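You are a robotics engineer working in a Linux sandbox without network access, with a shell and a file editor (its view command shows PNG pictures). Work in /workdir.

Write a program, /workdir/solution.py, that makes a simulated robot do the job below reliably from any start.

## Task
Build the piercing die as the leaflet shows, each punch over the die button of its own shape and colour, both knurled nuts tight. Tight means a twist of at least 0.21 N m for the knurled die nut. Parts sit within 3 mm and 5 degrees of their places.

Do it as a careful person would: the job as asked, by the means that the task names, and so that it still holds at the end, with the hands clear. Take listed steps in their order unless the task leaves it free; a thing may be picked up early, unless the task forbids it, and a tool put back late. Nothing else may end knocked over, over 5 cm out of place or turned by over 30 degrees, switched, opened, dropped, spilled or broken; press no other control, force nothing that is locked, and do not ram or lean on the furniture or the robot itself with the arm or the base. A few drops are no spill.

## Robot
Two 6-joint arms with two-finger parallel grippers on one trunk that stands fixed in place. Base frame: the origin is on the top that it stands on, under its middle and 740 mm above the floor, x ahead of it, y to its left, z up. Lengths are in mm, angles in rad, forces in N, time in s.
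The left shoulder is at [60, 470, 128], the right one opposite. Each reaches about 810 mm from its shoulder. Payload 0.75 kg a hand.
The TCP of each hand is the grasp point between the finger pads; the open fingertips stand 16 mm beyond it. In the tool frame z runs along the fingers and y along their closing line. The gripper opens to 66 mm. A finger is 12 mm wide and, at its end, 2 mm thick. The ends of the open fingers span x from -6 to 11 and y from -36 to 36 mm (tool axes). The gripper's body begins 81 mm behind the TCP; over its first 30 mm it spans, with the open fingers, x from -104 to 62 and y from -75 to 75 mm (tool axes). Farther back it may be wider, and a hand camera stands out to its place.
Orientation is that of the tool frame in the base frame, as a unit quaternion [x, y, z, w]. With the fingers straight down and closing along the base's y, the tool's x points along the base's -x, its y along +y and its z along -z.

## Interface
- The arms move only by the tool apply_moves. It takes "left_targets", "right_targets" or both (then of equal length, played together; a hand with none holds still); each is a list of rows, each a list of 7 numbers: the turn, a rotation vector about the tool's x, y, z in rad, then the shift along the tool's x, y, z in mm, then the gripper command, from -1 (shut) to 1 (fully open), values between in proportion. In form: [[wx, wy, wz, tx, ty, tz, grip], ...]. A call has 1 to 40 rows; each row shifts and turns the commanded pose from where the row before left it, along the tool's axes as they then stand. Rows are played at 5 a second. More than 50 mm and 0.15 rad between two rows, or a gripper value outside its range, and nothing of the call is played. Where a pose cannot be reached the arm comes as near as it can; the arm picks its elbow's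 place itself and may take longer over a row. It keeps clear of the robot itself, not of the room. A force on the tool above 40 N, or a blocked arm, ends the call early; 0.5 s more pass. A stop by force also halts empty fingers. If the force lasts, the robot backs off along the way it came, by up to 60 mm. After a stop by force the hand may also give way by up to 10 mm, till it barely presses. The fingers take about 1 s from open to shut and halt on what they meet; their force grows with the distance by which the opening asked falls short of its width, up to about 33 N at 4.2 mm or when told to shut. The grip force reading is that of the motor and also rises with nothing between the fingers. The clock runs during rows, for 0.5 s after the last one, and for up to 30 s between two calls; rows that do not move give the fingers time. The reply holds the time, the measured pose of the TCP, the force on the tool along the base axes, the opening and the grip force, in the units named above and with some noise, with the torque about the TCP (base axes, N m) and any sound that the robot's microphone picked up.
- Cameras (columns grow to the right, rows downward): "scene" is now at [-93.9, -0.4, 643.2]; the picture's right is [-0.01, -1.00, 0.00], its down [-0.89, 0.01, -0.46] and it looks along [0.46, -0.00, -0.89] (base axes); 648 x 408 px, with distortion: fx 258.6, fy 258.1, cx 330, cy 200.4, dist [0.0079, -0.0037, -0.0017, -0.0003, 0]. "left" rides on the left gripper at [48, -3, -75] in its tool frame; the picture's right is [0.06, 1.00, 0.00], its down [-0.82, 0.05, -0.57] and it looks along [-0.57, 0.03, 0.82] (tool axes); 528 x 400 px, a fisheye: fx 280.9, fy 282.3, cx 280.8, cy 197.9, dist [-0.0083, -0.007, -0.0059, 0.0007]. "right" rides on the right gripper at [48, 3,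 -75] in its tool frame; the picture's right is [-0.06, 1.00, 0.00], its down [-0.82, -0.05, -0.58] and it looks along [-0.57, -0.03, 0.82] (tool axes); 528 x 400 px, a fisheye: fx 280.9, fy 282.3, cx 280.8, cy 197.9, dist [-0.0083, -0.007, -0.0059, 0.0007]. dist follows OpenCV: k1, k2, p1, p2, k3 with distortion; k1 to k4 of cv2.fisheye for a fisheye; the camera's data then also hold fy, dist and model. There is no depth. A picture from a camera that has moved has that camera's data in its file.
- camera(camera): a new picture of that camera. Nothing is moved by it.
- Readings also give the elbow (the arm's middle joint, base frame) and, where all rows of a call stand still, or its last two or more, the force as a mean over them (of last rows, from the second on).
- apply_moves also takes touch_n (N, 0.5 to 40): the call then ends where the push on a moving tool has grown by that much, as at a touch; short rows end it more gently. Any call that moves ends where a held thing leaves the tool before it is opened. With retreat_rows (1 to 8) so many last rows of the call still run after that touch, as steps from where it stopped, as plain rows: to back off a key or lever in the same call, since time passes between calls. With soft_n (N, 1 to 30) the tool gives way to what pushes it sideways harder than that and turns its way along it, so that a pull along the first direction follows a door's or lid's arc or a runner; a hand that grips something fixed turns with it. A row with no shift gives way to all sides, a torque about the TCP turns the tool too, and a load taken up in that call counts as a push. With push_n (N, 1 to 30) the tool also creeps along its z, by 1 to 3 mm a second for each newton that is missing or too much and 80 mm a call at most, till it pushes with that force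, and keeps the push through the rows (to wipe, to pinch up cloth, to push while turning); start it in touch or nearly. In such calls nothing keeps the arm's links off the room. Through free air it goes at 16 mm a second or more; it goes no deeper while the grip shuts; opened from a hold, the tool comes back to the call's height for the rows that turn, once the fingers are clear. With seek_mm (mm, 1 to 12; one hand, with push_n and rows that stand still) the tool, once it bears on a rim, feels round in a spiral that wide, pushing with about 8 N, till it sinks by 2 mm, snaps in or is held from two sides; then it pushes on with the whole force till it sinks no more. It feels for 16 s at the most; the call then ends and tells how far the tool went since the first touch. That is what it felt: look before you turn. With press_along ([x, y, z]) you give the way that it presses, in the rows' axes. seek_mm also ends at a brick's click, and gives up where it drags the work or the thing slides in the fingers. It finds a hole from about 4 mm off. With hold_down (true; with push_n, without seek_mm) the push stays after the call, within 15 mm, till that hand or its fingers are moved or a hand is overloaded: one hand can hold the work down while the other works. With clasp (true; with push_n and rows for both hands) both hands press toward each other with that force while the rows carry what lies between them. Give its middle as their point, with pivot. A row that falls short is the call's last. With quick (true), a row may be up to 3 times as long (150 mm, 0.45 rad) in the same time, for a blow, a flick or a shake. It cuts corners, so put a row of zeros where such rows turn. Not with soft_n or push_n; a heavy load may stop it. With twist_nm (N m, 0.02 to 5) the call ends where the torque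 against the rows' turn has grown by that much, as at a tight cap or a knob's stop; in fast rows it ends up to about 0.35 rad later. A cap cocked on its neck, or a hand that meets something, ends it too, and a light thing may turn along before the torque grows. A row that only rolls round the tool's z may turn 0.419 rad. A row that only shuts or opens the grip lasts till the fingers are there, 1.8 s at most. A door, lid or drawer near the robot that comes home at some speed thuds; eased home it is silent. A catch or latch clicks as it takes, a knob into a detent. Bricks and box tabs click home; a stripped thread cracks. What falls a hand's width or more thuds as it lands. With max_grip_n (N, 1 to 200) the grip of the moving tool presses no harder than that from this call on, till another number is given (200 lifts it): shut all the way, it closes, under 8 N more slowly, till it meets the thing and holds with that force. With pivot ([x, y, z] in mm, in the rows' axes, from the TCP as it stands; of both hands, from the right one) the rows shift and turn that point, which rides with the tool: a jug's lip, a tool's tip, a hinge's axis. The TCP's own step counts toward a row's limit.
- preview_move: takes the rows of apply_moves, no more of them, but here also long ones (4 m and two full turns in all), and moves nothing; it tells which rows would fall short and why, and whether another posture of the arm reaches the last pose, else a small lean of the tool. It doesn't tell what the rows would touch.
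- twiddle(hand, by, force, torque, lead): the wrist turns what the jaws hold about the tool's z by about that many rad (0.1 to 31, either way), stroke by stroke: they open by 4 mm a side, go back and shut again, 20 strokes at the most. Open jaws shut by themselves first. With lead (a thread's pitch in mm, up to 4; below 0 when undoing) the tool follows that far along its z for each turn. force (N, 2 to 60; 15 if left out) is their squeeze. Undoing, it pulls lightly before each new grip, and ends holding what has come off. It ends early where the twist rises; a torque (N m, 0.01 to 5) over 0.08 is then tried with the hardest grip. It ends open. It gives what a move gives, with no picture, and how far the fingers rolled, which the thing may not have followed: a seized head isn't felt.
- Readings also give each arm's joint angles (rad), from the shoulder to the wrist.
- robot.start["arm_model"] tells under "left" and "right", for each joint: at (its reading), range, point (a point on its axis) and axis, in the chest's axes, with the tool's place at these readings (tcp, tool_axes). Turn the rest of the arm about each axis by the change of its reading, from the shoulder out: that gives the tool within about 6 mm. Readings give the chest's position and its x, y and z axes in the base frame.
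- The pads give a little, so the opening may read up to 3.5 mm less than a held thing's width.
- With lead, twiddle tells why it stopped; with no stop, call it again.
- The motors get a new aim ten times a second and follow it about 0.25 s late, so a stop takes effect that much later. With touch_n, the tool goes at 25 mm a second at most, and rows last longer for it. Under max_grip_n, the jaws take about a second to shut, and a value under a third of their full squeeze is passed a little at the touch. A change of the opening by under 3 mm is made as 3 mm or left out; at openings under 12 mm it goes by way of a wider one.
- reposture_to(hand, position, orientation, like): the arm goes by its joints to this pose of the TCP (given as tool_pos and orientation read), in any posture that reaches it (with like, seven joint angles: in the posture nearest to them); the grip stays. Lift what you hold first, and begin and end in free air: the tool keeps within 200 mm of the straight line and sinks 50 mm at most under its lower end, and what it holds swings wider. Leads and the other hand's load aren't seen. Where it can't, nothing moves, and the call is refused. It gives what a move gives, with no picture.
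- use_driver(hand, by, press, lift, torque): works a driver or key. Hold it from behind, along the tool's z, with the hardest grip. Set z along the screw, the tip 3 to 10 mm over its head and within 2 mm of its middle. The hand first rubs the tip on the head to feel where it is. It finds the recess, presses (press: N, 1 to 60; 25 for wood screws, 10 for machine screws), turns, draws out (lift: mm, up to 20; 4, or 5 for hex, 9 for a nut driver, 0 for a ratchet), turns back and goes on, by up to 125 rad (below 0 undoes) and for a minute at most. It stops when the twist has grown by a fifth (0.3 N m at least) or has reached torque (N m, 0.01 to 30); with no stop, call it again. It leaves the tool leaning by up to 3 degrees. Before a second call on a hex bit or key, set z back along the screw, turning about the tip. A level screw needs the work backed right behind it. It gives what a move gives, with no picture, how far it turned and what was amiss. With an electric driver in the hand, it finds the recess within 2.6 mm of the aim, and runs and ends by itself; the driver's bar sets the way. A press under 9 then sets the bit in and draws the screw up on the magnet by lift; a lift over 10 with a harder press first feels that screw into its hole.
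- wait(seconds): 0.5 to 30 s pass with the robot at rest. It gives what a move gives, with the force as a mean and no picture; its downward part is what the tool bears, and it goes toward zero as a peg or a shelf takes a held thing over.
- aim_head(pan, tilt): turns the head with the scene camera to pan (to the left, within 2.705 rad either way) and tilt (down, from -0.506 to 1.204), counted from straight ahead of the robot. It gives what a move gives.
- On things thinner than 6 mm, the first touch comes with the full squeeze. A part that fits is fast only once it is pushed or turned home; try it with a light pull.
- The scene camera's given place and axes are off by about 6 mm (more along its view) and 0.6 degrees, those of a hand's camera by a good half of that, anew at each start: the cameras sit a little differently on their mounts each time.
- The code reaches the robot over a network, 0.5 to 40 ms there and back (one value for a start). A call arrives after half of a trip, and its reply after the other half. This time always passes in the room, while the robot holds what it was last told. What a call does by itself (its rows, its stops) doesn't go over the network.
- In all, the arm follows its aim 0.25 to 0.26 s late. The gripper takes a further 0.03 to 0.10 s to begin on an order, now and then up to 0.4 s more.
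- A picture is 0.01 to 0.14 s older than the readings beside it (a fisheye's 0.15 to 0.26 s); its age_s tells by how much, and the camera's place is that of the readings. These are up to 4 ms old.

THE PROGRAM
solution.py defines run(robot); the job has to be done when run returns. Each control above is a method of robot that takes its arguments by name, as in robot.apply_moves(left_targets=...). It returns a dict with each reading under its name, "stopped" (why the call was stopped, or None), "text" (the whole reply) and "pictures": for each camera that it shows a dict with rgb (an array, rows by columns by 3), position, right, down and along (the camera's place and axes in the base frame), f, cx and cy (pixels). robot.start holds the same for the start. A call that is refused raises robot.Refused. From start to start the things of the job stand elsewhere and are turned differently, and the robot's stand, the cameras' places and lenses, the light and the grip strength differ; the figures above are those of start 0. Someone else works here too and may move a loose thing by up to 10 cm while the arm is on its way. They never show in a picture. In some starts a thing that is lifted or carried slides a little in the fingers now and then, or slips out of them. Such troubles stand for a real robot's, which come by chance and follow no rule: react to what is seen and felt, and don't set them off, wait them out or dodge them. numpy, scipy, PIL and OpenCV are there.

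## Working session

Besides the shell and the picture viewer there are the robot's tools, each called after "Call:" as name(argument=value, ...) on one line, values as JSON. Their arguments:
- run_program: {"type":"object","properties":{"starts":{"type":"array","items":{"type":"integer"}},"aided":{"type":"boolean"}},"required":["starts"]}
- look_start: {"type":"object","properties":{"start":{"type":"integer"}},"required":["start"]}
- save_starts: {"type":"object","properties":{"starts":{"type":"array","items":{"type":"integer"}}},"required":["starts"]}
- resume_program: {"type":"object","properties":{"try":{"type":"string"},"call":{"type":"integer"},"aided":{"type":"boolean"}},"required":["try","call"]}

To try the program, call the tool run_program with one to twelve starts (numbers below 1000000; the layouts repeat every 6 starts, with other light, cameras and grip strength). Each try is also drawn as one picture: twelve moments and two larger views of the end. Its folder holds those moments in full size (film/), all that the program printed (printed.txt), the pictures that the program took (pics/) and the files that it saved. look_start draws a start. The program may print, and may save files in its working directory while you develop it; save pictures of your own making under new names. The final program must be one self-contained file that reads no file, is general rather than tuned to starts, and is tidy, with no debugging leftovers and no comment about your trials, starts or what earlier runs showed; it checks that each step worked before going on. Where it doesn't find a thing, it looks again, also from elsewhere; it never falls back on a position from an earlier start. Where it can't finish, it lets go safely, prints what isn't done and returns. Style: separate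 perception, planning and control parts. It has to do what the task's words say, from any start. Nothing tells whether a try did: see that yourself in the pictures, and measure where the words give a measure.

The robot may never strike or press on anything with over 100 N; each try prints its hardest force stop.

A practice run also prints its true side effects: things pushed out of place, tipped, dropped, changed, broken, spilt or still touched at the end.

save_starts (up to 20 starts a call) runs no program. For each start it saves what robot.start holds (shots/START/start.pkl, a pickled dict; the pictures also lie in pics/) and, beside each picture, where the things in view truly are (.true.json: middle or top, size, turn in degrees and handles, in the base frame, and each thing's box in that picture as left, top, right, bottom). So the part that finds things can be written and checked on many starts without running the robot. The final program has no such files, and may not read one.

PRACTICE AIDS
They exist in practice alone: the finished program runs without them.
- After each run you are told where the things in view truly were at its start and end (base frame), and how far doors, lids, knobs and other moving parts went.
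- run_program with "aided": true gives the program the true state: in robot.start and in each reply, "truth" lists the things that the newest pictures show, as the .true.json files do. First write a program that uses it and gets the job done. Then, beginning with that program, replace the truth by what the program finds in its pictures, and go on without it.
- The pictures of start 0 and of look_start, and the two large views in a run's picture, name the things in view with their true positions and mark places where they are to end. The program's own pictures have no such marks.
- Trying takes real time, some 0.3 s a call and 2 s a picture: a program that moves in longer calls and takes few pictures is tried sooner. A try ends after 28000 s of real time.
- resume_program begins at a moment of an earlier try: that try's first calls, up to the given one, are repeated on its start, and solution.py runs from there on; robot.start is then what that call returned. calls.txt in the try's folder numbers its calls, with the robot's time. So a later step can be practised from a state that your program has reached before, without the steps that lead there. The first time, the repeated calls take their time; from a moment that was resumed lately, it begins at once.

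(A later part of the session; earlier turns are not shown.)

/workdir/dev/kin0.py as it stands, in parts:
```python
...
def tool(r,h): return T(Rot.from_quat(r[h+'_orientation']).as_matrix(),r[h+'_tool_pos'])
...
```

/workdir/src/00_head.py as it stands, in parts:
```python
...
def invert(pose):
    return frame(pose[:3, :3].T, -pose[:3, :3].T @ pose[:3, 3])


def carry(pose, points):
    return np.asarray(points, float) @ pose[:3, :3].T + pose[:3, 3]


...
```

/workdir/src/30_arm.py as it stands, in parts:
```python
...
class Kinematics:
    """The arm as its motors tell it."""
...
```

```bash
cd /workdir && cat src/20_perception.py src/25_survey.py
```

```text
# =============================================================== perception

Body = namedtuple('Body', 'shape pose')
Fit = namedtuple('Fit', 'pose quality count information scores')
Seen = namedtuple('Seen', 'points pixels normals labels')
ORIENTATIONS = 8


def blocked(bodies, eye, points):
    """Which points lie behind or inside one of the bodies, seen from eye."""
    hidden = np.zeros(len(points), bool)
    for shape, pose in bodies:
        back = invert(pose)
        start = carry(back, eye)
        rays = carry(back, points) - start
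        lengths = (rays ** 2).sum(1)
        for solid in shape.solids:
            towards = solid.centre - start
            reach = np.clip(rays @ towards / lengths, 0, 1)
            near = np.flatnonzero(((rays * reach[:, None] - towards) ** 2).sum(1) < solid.radius ** 2)
            if len(near):
                speed = rays[near] @ solid.normals.T
                speed[np.abs(speed) < 1e-9] = 1e-9
                meets = (solid.offsets - 0.2 - solid.normals @ start) / speed
                enter = np.where(speed < 0, meets, 0).max(1)
                leave = np.where(speed > 0, meets, 1).min(1)
                hidden[near] |= np.maximum(enter, 0) < np.minimum(leave, 1)
    return hidden


class View:
    """One picture, the place that it was taken from, and what of the robot stands in the way."""

    def __init__(self, picture, pose=None, screens=()):
        self.picture = picture
        self.image = picture['rgb'].astype(np.float32)
        self.pose = self.stated_pose(picture) if pose is None else pose
        self.screens = list(screens)
        self._ridges = {}

    @staticmethod
    def stated_pose(picture):
        axes = np.array([picture['right'], picture['down'], picture['along']]).T
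        return frame(nearest_rotation(axes), picture['position'])

    def project(self, points):
        x, y, z = np.moveaxis(carry(invert(self.pose), points), -1, 0)
        picture = self.picture
        k = picture.get('dist', np.zeros(5))
        if picture.get('model') == 'fisheye':
            radius = np.hypot(x, y) + 1e-9
            angle = np.minimum(np.arctan2(radius, z), 1.5)
            a2 = angle * angle
            scale = angle * (1 + a2 * (k[0] + a2 * (k[1] + a2 * (k[2] + a2 * k[3])))) / radius
            u, v = x * scale, y * scale
        else:
            x, y = (np.clip(side / np.maximum(z, 1e-3), -2.5, 2.5) for side in (x, y))
            r2 = x * x + y * y
            scale = 1 + r2 * (k[0] + r2 * (k[1] + r2 * k[4]))
            u = x * scale + 2 * k[2] * x * y + k[3] * (r2 + 2 * x * x)
            v = y * scale + k[2] * (r2 + 2 * y * y) + 2 * k[3] * x * y
        return np.stack([picture['f'] * u + picture['cx'],
                         picture.get('fy', picture['f']) * v + picture['cy']], -1)

    def covers(self, pixels, margin=4):
        rows, columns = self.image.shape[:2]
        inside = ((pixels > margin) & (pixels < (columns - 1 - margin, rows - 1 - margin))).all(-1)
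        if self.picture.get('model') == 'fisheye':
            off_centre = pixels - (self.picture['cx'], self.picture['cy'])
            inside &= np.linalg.norm(off_centre, axis=-1) < 0.98 * self.picture['f'] - margin
        return inside

    def shows(self, points, others=()):
        return self.covers(self.project(points)) & ~blocked([*self.screens, *others], self.pose[:3, 3], points)

    def colours(self, pixels):
        grid = np.atleast_2d(pixels[..., 0]).astype(np.float32), np.atleast_2d(pixels[..., 1]).astype(np.float32)
        values = cv2.remap(self.image, *grid, cv2.INTER_CUBIC, borderMode=cv2.BORDER_REPLICATE)
        return values.reshape(*pixels.shape[:-1], 3)

    def edges_of(self, shape, pose, others=()):
        """The edges of a shape that this view would show if it stood at pose."""
        edges = shape.edges(carry(invert(pose), self.pose[:3, 3]))
        points = carry(pose, edges.points)
        pixels = self.project(points)
        along = self.project(carry(pose, edges.points + 0.1 * edges.tangents)) - pixels
        length = np.linalg.norm(along, axis=1)
        normals = np.c_[-along[:, 1], along[:, 0]] / (length[:, None] + 1e-9)
        apart = ((self.project(points + np.outer(edges.rises, pose[:3, 2])) - pixels) * normals).sum(1)
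        keep = np.flatnonzero(self.covers(pixels) & (length > 0.015) & ((edges.rises == 0) | (np.abs(apart) > 3)))
        keep = keep[~blocked([Body(shape, pose), *self.screens, *others], self.pose[:3, 3], points[keep])]
        return Seen(points[keep], pixels[keep], normals[keep], edges.labels[keep])

    def nearest_edges(self, pixels, normals, reach):
        """Offset and strength of the likeliest brightness step along each normal."""
        steps = np.arange(-reach - 2, reach + 2.01, 0.5)
        line = pixels[:, None] + steps[None, :, None] * normals[:, None]
        sideways = (normals[:, ::-1] * (1, -1))[:, None]
        profile = sum(self.colours(line + side * sideways) for side in (-1, 0, 1)) / 3
        slope = np.linalg.norm(gaussian_filter1d(profile, 1.0, axis=1, order=1), axis=2) * 2
        peaks = np.zeros(slope.shape, bool)
        peaks[:, 1:-1] = (slope[:, 1:-1] > slope[:, :-2]) & (slope[:, 1:-1] >= slope[:, 2:])
        peaks &= (slope > 4) & (np.abs(steps) <= reach)
        merit = np.where(peaks, np.sqrt(slope) * np.exp(-0.5 * (steps / (0.7 * reach)) ** 2), 0)
        rows, best = np.arange(len(pixels)), np.clip(merit.argmax(1), 1, len(steps) - 2)
        before, peak, after = (slope[rows, best + k] for k in (-1, 0, 1))
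        bend = np.minimum(before - 2 * peak + after, -1e-6)
        found = merit.max(1) > 0
        return np.where(found, steps[best] + 0.25 * (before - after) / bend, 0), np.where(found, peak, 0)

    def ridges(self, slack):
        """Per direction, how clearly an edge runs within slack pixels of each pixel."""
        if slack not in self._ridges:
            smooth = cv2.GaussianBlur(self.image, (0, 0), 0.9)
            gx, gy = cv2.Sobel(smooth, -1, 1, 0) / 8, cv2.Sobel(smooth, -1, 0, 1) / 8
            xx, yy, xy = (gx * gx).sum(2), (gy * gy).sum(2), (gx * gy).sum(2)
            size = np.sqrt(xx + yy) + 1e-6
            clarity = size ** 2 / (size ** 2 + 36)
            disc = cv2.getStructuringElement(cv2.MORPH_ELLIPSE, (2 * slack + 1, 2 * slack + 1))
            maps = []
            for angle in np.arange(ORIENTATIONS) * np.pi / ORIENTATIONS:
                c, s = float(np.cos(angle)), float(np.sin(angle))
                share = (xx * c * c + 2 * xy * c * s + yy * s * s) / size ** 2
                maps.append(cv2.GaussianBlur(cv2.dilate(clarity * share ** 4, disc), (0, 0), 0.5 + 0.4 * slack))
            maps = np.array(maps)
            self._ridges[slack] = maps - 0.5 * maps.mean(0)
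        return self._ridges[slack]


def pixel_motion(view, seen, pivot):
    """How far each seen edge moves along its normal per unit of twist about pivot."""
    steps = np.r_[[0.01] * 3, [1e-4] * 3]
    return np.array([((view.project(carry(about(pivot, twist), seen.points)) - seen.pixels) * seen.normals).sum(1)
                     for twist in np.diag(steps)]).T / steps


def align(view, shape, start, expected, pivot, covariance, others=(), reaches=(4, 3, 2, 2, 1.5)):
    """Pull a shape from start onto the picture's edges, held by a Gaussian belief round expected."""
    stiffness = np.linalg.inv(covariance)
    pose = start
    for reach in reaches:
        seen = view.edges_of(shape, pose, others)
        if len(seen.points) < 8:
            return Fit(pose, 0.0, 0, np.zeros((6, 6)), {})
        offsets, strengths = view.nearest_edges(seen.pixels, seen.normals, reach)
        motion = pixel_motion(view, seen, pivot)
        strayed = to_twist(invert(pivot) @ pose @ invert(expected) @ pivot)
        step = np.zeros(6)
        for round_ in range(6):
            misses = offsets - motion @ step
            scale = reach * (0.5 if round_ < 2 else 0.28)
            weights = strengths / (strengths + 15) / (1 + (misses / scale) ** 2)
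            information = (motion.T * weights) @ motion
            step = np.linalg.solve(information + stiffness, (motion.T * weights) @ offsets - stiffness @ strayed)
        pose = about(pivot, step) @ pose
    scores = strengths ** 2 / (strengths ** 2 + 50) * np.exp(-0.5 * ((offsets - motion @ step) / 0.8) ** 2)
    by_label = {str(label): scores[seen.labels == label] for label in np.unique(seen.labels)}
    return Fit(pose, float(scores.mean()), len(scores), information, by_label)


def sweep(view, shape, expected, pivot, covariance, others=(), keep=3):
    """Try the shape all over the believed range; returns the best few poses and the grid's slack."""
    seen = view.edges_of(shape, expected, others)
    if len(seen.points) < 8:
        return [expected], 1
    seen = Seen(*(column[::max(1, len(seen.points) // 110)] for column in seen))
    motion = pixel_motion(view, seen, pivot)
    root = np.linalg.cholesky(covariance)
    power, modes = np.linalg.eigh(root.T @ motion.T @ motion @ root / len(motion))
    sizes, modes = np.sqrt(np.maximum(power[-3:], 0)), (root @ modes)[:, -3:]
    pitch = 1.3
    while np.prod(2 * np.round(3 * sizes / pitch) + 1) > 5000:
        pitch *= 1.2
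    counts = np.round(3 * sizes / pitch).astype(int)
    grid = np.stack(np.meshgrid(*(np.arange(-n, n + 1) for n in counts), indexing='ij'), -1).reshape(-1, 3)
    deviations = grid * pitch / np.maximum(sizes, 1e-6)
    twists = deviations @ modes.T
    local = carry(invert(pivot), seen.points)[None]
    swing = np.cross(twists[:, None, 3:], local)
    moved = local + twists[:, None, :3] + swing + 0.5 * np.cross(twists[:, None, 3:], swing)
    pixels = view.project(carry(pivot, moved))
    slack = int(round(0.7 * pitch))
    maps = view.ridges(slack)
    bins = np.round(np.arctan2(seen.normals[:, 1], seen.normals[:, 0]) / np.pi * ORIENTATIONS).astype(int)
    at = np.clip(np.round(pixels).astype(int), 0, (maps.shape[2] - 1, maps.shape[1] - 1))
    scores = (maps[bins % ORIENTATIONS, at[..., 1], at[..., 0]] * view.covers(pixels)).mean(1)
    scores -= 0.003 * (deviations ** 2).sum(1)
    poses, floor = [], 0.7 * scores.max()
    while len(poses) < keep and (not poses or scores.max() > floor):
        best = scores.argmax()
        poses.append(about(pivot, twists[best]) @ expected)
        scores[np.abs(grid - grid[best]).max(1) <= 2] = -9
    return poses, slack


def locate(view, shape, expected, covariance, others=(), pivot=None):
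    """Find a shape near an expected pose.  The covariance is taken in pivot's axes, else the shape's own."""
    pivot = expected if pivot is None else pivot
    starts, slack = sweep(view, shape, expected, pivot, covariance, others)
    reaches = (*np.arange(2 + 2 * slack, 4, -2), 4, 3, 2, 2, 1.5)
    fits = [align(view, shape, start, expected, pivot, covariance, others, reaches) for start in starts]
    return max(fits, key=lambda fit: fit.quality)


def label_score(fit, *labels):
    scores = [fit.scores[label] for label in labels if label in fit.scores]
    return float(np.concatenate(scores).mean()) if scores else 0.0


def find_mount(pictures, stated):
    """The camera's pose in the fingers' frame, from pictures (with their gaps) of the fingers."""
    mount, covariance = stated, spread(4, 5, 0, 0)
    for picture, gap in pictures * 2:
        whole, outlines = finger_shape(round(gap, 1)), Shape()
        outlines.pieces = whole.pieces
        fit = locate(View(picture, mount), outlines, np.eye(4), covariance)
        if fit.quality > 0.4:
            posterior = np.linalg.inv(np.linalg.inv(covariance) + fit.information)
            mount, covariance = invert(fit.pose) @ mount, posterior + spread(0.1, 0.1, 0, 0)
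    return mount


# A tint is a stretch in (log red/green, log blue/green), both counted from the table's colour.
TINTS = {'table': ((0.02, 0.01), (-0.3, -0.1)), 'grey': ((0.11, 0.11), (0.2, 0.16)),
         'cream': ((0.16, 0.03), (0.25, -0.05)), 'red': ((0.6, 0.03), (1.5, 0.0)),
         'bronze': ((0.45, -0.19), (0.8, -0.42)), 'yellow': ((0.14, -0.16), (0.36, -0.6)),
         'blue': ((-0.04, 0.19), (-0.22, 0.65))}
CELL = 2.5
GRID = np.stack(np.meshgrid(np.arange(-220, 520, CELL), np.arange(-620, 620, CELL), [0.0], indexing='ij'), -1)[:, :, 0]
WORKTOP = (GRID[..., 0] > -110) & (GRID[..., 0] < 440) & (np.abs(GRID[..., 1]) < 470)


def cells(points):
    """Row and column of GRID under each point."""
    return (np.asarray(points)[..., :2] - GRID[0, 0, :2]) / CELL


def paint(canvas, corners, value):
    """Fill the convex outline round some (column, row) points."""
    outline = cv2.convexHull(np.round(np.clip(corners, -2000, 2000) * 16).astype(np.int32))
    cv2.fillConvexPoly(canvas, outline, float(value), shift=4)


def disc(radius):
    return cv2.getStructuringElement(cv2.MORPH_ELLIPSE, (2 * int(radius) + 1,) * 2)


def silhouette(view, bodies):
    mask = np.zeros(view.image.shape[:2], np.float32)
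    eye = invert(view.pose)
    for shape, pose in bodies:
        for solid in shape.solids:
            corners = carry(pose, solid.corners)
            corners = corners[carry(eye, corners)[:, 2] > 5]
            if len(corners) > 2:
                paint(mask, view.project(corners), 1)
    return mask


def tint_shares(view):
    """For each tint, how much each pixel looks like it."""
    levels = np.log(cv2.GaussianBlur(view.image, (0, 0), 0.7) + 10)
    features = np.dstack([levels[..., 0] - levels[..., 1], levels[..., 2] - levels[..., 1], levels.mean(2)])
    greenish = (features[..., 0] + features[..., 1] < -0.06) & (features[..., 2] > 4.0)
    table = GRID[WORKTOP][::23]
    at = np.round(view.project(table[view.shows(table)])).astype(int)
    at = at[greenish[at[:, 1], at[:, 0]]]
    features -= np.median(features[at[:, 1], at[:, 0]], 0) if len(at) > 20 else (-0.15, -0.11, 4.9)
    gaps = []
    for pale, deep in np.array(list(TINTS.values()), np.float32):
        offset, run = features[..., :2] - pale, deep - pale
        gaps.append(((offset - np.clip(offset @ run / (run @ run), 0, 1)[..., None] * run) ** 2).sum(2))
    odds = np.exp((np.min(gaps, 0) - gaps) / (2 * 0.045 ** 2))
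    shares = dict(zip(TINTS, odds / odds.sum(0)))

    # Sheen bleaches the table: grow it into whatever differs only gradually from it.
    bare = np.float32(shares['table'] ** 4)
    for _ in range(6):
        around = cv2.GaussianBlur(features * bare[..., None], (0, 0), 7) / (cv2.GaussianBlur(bare, (0, 0), 7)[..., None] + 1e-6)
        alike = np.exp(-0.5 * (((features - around) / np.float32((0.045, 0.045, 0.13))) ** 2).sum(2) ** 2)
        bare = np.float32(np.maximum(shares['table'] ** 4, alike))
    glare = np.clip((view.image.min(2) - 225) / 20, 0, 1)
    thing = np.maximum((1 - shares['table']) * (1 - alike), glare)
    brighter = np.clip((features - around)[..., 2] / 0.3 + 0.4, 0, 1)
    shares['metal'] = np.maximum(shares['grey'] + shares['cream'], glare)
    shares['light'] = shares['metal'] * np.clip(brighter + 0.4, 0, 1)
    shares['dark'] = shares['grey'] * (1 - 0.7 * brighter) * (1 - glare)
    shares['blue'] = shares['blue'] + 0.2 * shares['grey']
    shares['yellow'] = np.maximum(shares['yellow'] + 0.3 * shares['cream'], 0.5 * glare)
    shares['cream'] = np.maximum(shares['cream'] + 0.3 * shares['grey'], 0.5 * glare)
    return {'thing': thing, **{tint: share * thing for tint, share in shares.items()}}


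def tint_share(view, shares, kind, pose, others=()):
    """How much of what shows of a thing has its tint."""
    mask = silhouette(view, [Body(kind.shape, pose)]) * (1 - silhouette(view, [*view.screens, *others]))
    return float((shares[kind.tint] * mask).sum() / max(mask.sum(), 1))


Find = namedtuple('Find', 'kind pose merit')


class Survey:
    """Finds the things on the table in one picture: blots of their tint first, then their edges."""

    def __init__(self, view, known=()):
        self.view = view
        self.shares = tint_shares(view)
        self.known = list(known)
        self.open = np.ones(view.image.shape[:2], np.float32)
        self._pixels = {}
        self.explain([*known, *view.screens])

    def explain(self, bodies):
        self.open *= 1 - cv2.dilate(silhouette(self.view, bodies), disc(1))

    def _flat(self, tint, z):
        if z not in self._pixels:
            self._pixels[z] = self.view.project(GRID + z * UP).astype(np.float32)
        pixels = self._pixels[z]
        return cv2.remap(self.shares[tint] * self.open, pixels, None, cv2.INTER_LINEAR)

    def blots(self, kind, rest, count):
        """The likeliest poses of a kind that lies as in rest, by tint and footprint."""
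        corners = carry(rest, kind.shape.solids[0].corners)
        heights = [round(z) for z in np.linspace(0.15, 0.9, 3) * corners[:, 2].max()]
        inside = np.mean([self._flat(kind.tint, z) + 0.3 * self._flat('thing', z) for z in heights], 0) / 1.3 * WORKTOP
        outside = np.min([self._flat('thing', z) for z in heights], 0)
        reach = int(np.hypot(corners[:, 0], corners[:, 1]).max() / CELL) + 5
        period = np.pi / 2 if kind.turns == 4 and tilt(rest) < 0.1 else np.pi
        yaws = [0.0] if kind.turns == 0 and tilt(rest) < 0.1 else np.arange(0, period, min(0.27, 4 / reach))
        best, best_yaw = np.full(GRID.shape[:2], -1.0), np.zeros(GRID.shape[:2])
        for yaw in yaws:
            stamp = np.zeros((2 * reach + 1,) * 2, np.float32)
            paint(stamp, carry(planar(0, 0, yaw), corners)[:, 1::-1] / CELL + reach, 1)
            border = cv2.dilate(stamp, disc(4)) - cv2.dilate(stamp, disc(1))
            score = cv2.filter2D(inside, -1, stamp / stamp.sum()) - 0.8 * cv2.filter2D(outside, -1, border / border.sum())
            best_yaw[score > best] = yaw
            best = np.maximum(best, score)
        finds = []
        while len(finds) < count and best.max() > 0.15:
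            cell = np.unravel_index(best.argmax(), best.shape)
            finds.append(Find(kind, planar(*GRID[cell][:2], best_yaw[cell]) @ rest, float(best[cell])))
            cv2.circle(best, (int(cell[1]), int(cell[0])), max(10, reach // 2), -1, -1)
        return finds

    def candidates(self, kind, rests=(np.eye(4),), count=3):
        """Blots that have been fitted to the edges, the best first."""
        finds = []
        for rest in rests:
            for blot in self.blots(kind, rest, count):
                level = frame(position=carry(blot.pose, kind.shape.middle))
                size = np.ptp(kind.shape.corners, axis=0).max()
                for half_turn in (0, np.pi) if kind.turns == 1 or tilt(rest) > 0.1 else (0,):
                    start = about(level, (0, 0, 0, 0, 0, half_turn)) @ blot.pose
                    fit = locate(self.view, kind.shape, start, spread(2.5, 0, 0, min(0.15, 5 / size)), self.known, level)
                    finds.append(Find(kind, fit.pose, blot.merit * fit.quality))
        return sorted(finds, key=lambda find: -find.merit)

    def share_out(self, kinds):
        """One find for each of these kinds that shows, the surest first, no two on one spot."""
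        pool = {kind.name: self.candidates(kind, count=5 if kind.width < 30 and kind.width else 2) for kind in kinds}
        finds, wanted = [], [kind.name for kind in kinds]
        for find in sorted((find for finds in pool.values() for find in finds), key=lambda find: -find.merit):
            free = all(distance(find.pose, other.pose) > 18 for other in finds)
            if find.kind.name in wanted and free and find.merit > 0.08:
                finds.append(find)
                wanted.remove(find.kind.name)
        self.explain([Body(find.kind.shape, find.pose) for find in finds])
        return finds

    def rack_contents(self, rack, kinds):
        """Which of these kinds stands in which of the rack's sockets."""
        table = []
        for kind in kinds:
            row = []
            for socket in RACK_SOCKETS:
                fit = locate(self.view, kind.shape, rack @ socket, spread(2.5, 0, 0, 0), [Body(RACK.shape, rack)])
                top = carry(fit.pose, np.c_[polygon(12, 8), np.full(8, kind.shape.height)])
                at = self.view.project(top).astype(np.float32)[None]
                share = cv2.remap(self.shares[kind.tint], at, None, cv2.INTER_LINEAR).mean()
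                row.append(Find(kind, fit.pose, fit.quality * (0.3 + share)))
            table.append(row)
        order = max(permutations(range(len(RACK_SOCKETS)), len(kinds)),
                    key=lambda order: sum(row[k].merit for row, k in zip(table, order)))
        finds = [row[k] for row, k in zip(table, order)]
        self.explain([Body(find.kind.shape, find.pose) for find in finds])
        return finds
```

```bash
cd /workdir && cat dev/t_plan.py dev/fits.py && python3 -c "
import sys;sys.path.insert(0,'dev')
from lib import *
s=pickle.load(open('shots/3/start.pkl','rb'))
k=Kinematics(s,'left');print(k.limits,k.span,k.axes[5]@k.tool[:3,2],k.wrist, carry(invert(k.tool),k.points[5]))
"; ls runs; ls runs/014_start3 | head -30; cat shots/3/pics/*scene*.true.json | head -c 2500
```

```text
import sys;sys.path.insert(0,'/workdir/dev')
from lib import *
class R:
    class Refused(Exception):pass
for n in map(int,sys.argv[1].split(',')):
    r=R();r.start=pickle.load(open(f'/workdir/shots/{n}/start.pkl','rb'));job=Job(r);W=job.world;W.survey(View(r.start['pictures']['scene']))
    if (n%6<2)!=(heading(W.die)>0):W.die=W.die@turn(z=np.pi)
    print('start',n,show(W.die))
    for a in job.arms.values():a.calibration.centre=W.die
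    for seats in STEPS:
        left=list(seats)
        while left:
            t=time.time();thing,seat=job.next_pair(left);left=[s for s in left if s is not seat];out=''
            for _ in range(3):
                legs=job.planner(thing).plan(thing.pose,W.die@seat.place)
                if not legs: out+=' NO PLAN';break
                leg=legs[0];T=thing.pose@leg.hold;G=leg.goal@leg.hold;a=job.arms[leg.side]
                ch=Chart(W.bodies(thing));pts=np.vstack([hand_points(30),load_points(thing.kind,invert(leg.hold))])
                rt=next(routes(a.calibration,shift(z=20+W.depth_of(thing))@T,shift(z=seat.entry+20)@G,ch,pts),None)
                out+=f' | {leg.side[0]} {leg.cost:.1f} at {show(thing.pose)[:2].round()} yaw {heading(T)/DEG:.0f}->{heading(G)/DEG:.0f} lean {180-tilt(T)/DEG:.0f} route {rt and len(rt)}'+('' if leg.final else f' RELAY')
                thing.pose=leg.goal
                if leg.final:break
            thing.seat=seat;thing.pose=W.die@seat.place
            print(f'  {thing.kind.name[:9]:9s} {time.time()-t:.0f}s'+out)
"""python3 dev/fits.py RUN k1,k2,a-b [size] [cols] -> pics/m.png"""
import sys;sys.path.insert(0,'/workdir/dev')
from lib import *
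ks=[k for p in sys.argv[2].split(',') for k in (range(int(p.split('-')[0]),int(p.split('-')[-1])+1))]
size=int(sys.argv[3]) if len(sys.argv)>3 else 300
ims=[]
for k in ks:
    d=load_fit(sys.argv[1],k);ims.append(put(crop(d['view'],Body(d['shape'],d['fit']),d['others'],size,25),f"{k} {d['tag']} {d['q']:.2f}"))
tile(ims,int(sys.argv[4]) if len(sys.argv)>4 else 4)
[[-3.05  3.05]
 [-1.82  1.22]
 [ 0.03  3.11]
 [-3.05  3.05]
 [-1.83  2.2 ]
 [-3.05  3.05]] 605.8551546999565 -0.9999996791970858 [  -0.06   -0.   -199.71] [ -0.02   0.03 -95.  ]
002_start1
003_start3
004_start3
005_start0
005_start4
006_start3
008_start3
009_start3
010_start3
011_start3
012_start3
013_start3
014_start3
015_start3
calls.txt
ck_152.pkl
ck_204.pkl
ck_258.pkl
ck_314.pkl
ck_357.pkl
ck_406.pkl
ck_459.pkl
ck_517.pkl
ck_572.pkl
ck_620.pkl
ck_672.pkl
ck_718.pkl
dbg
film
film.png
log.txt
pics
printed.txt
solution.py
{"time_s": 0.0, "things": [{"name": "die pillar", "centre": [230.0, 355.0, 56.0], "size": [16.0, 16.0, 101.0], "yaw": -90.0, "tilt": 0, "foot_top_z": [5.0, 106.0], "box": [134, 163, 161, 190]}, {"name": "die pillar", "centre": [230.0, 317.0, 56.0], "size": [16.0, 16.0, 101.0], "yaw": -90.0, "tilt": 0, "foot_top_z": [5.0, 106.0], "box": [155, 164, 179, 190]}, {"name": "round die button", "centre": [58.0, 159.0, 10.0], "size": [24.0, 24.0, 20.0], "yaw": -92.0, "tilt": 0, "foot_top_z": [0.0, 20.0], "box": [234, 266, 251, 281]}, {"name": "diamond die button", "centre": [170.0, 209.0, 10.0], "size": [24.0, 24.0, 20.0], "yaw": -110.0, "tilt": 0, "foot_top_z": [0.0, 20.0], "box": [217, 210, 235, 227]}, {"name": "cross die button", "centre": [183.0, 268.0, 10.0], "size": [24.0, 24.0, 20.0], "yaw": -85.0, "tilt": 0, "foot_top_z": [0.0, 20.0], "box": [190, 204, 206, 219]}, {"name": "bronze stripper", "centre":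 [-21.0, 260.0, 5.0], "size": [132.0, 42.0, 10.0], "yaw": -89.0, "tilt": 0, "foot_top_z": [0.0, 10.0], "box": [142, 303, 221, 329]}, {"name": "pillar spring", "centre": [104.0, 166.0, 23.0], "size": [28.0, 28.0, 45.0], "yaw": -75.0, "tilt": 0, "foot_top_z": [0.0, 45.0], "box": [232, 238, 251, 258]}, {"name": "pillar spring", "centre": [71.0, 78.0, 23.0], "size": [28.0, 28.0, 45.0], "yaw": -91.0, "tilt": 0, "foot_top_z": [0.0, 45.0], "box": [277, 256, 294, 275]}, {"name": "punch plate", "centre": [147.0, -282.0, 23.0], "size": [202.0, 40.0, 46.0], "yaw": -89.0, "tilt": 0, "foot_top_z": [0.0, 46.0], "box": [417, 224, 520, 245]}, {"name": "round piercing punch", "centre": [230.0, 235.0, 30.0], "size": [22.0, 22.0, 50.0], "yaw": -90.0, "tilt": 0, "foot_top_z": [5.0, 55.0], "box": [206, 177, 219, 191]}, {"name": "diamond piercing punch", "centre": [230.0, 193.0, 30.0], "size": [22.0, 22.0, 50.0], "yaw": -90.0, "tilt": 0, "foot_top_z": [5.0, 55.0], "box": [227, 177, 239, 191]}, {"name": "cross piercing punch", "centre": [230.0, 277.0, 30.0], "size": [22.0, 22.0, 50.0], "yaw": -90.0, "tilt": 0, "foot_top_z": [5.0, 55.0], "box": [185, 177, 199, 190]}, {"name": "top shoe", "centre": [277.0, -211.0, 17.0], "size": [202.0, 40.0, 33.0], "yaw": -76.0, "tilt": 0, "foot_top_z": [0.0, 33.0], "box": [379, 162, 472, 195]}, {"name": "knurled die nut", "centre": [45.0, -101.0, 10.0], "size": [28.0, 28.0, 19.0], "yaw": 76.0, "tilt": 0, "foot_top_z": [0.0, 19.0], "box": [373, 275, 389, 291]}, {"name": "knurled die nut", "centre": [62.0, -266.0, 10.0], "size": [28.0, 28.0, 19.0], "ya
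```

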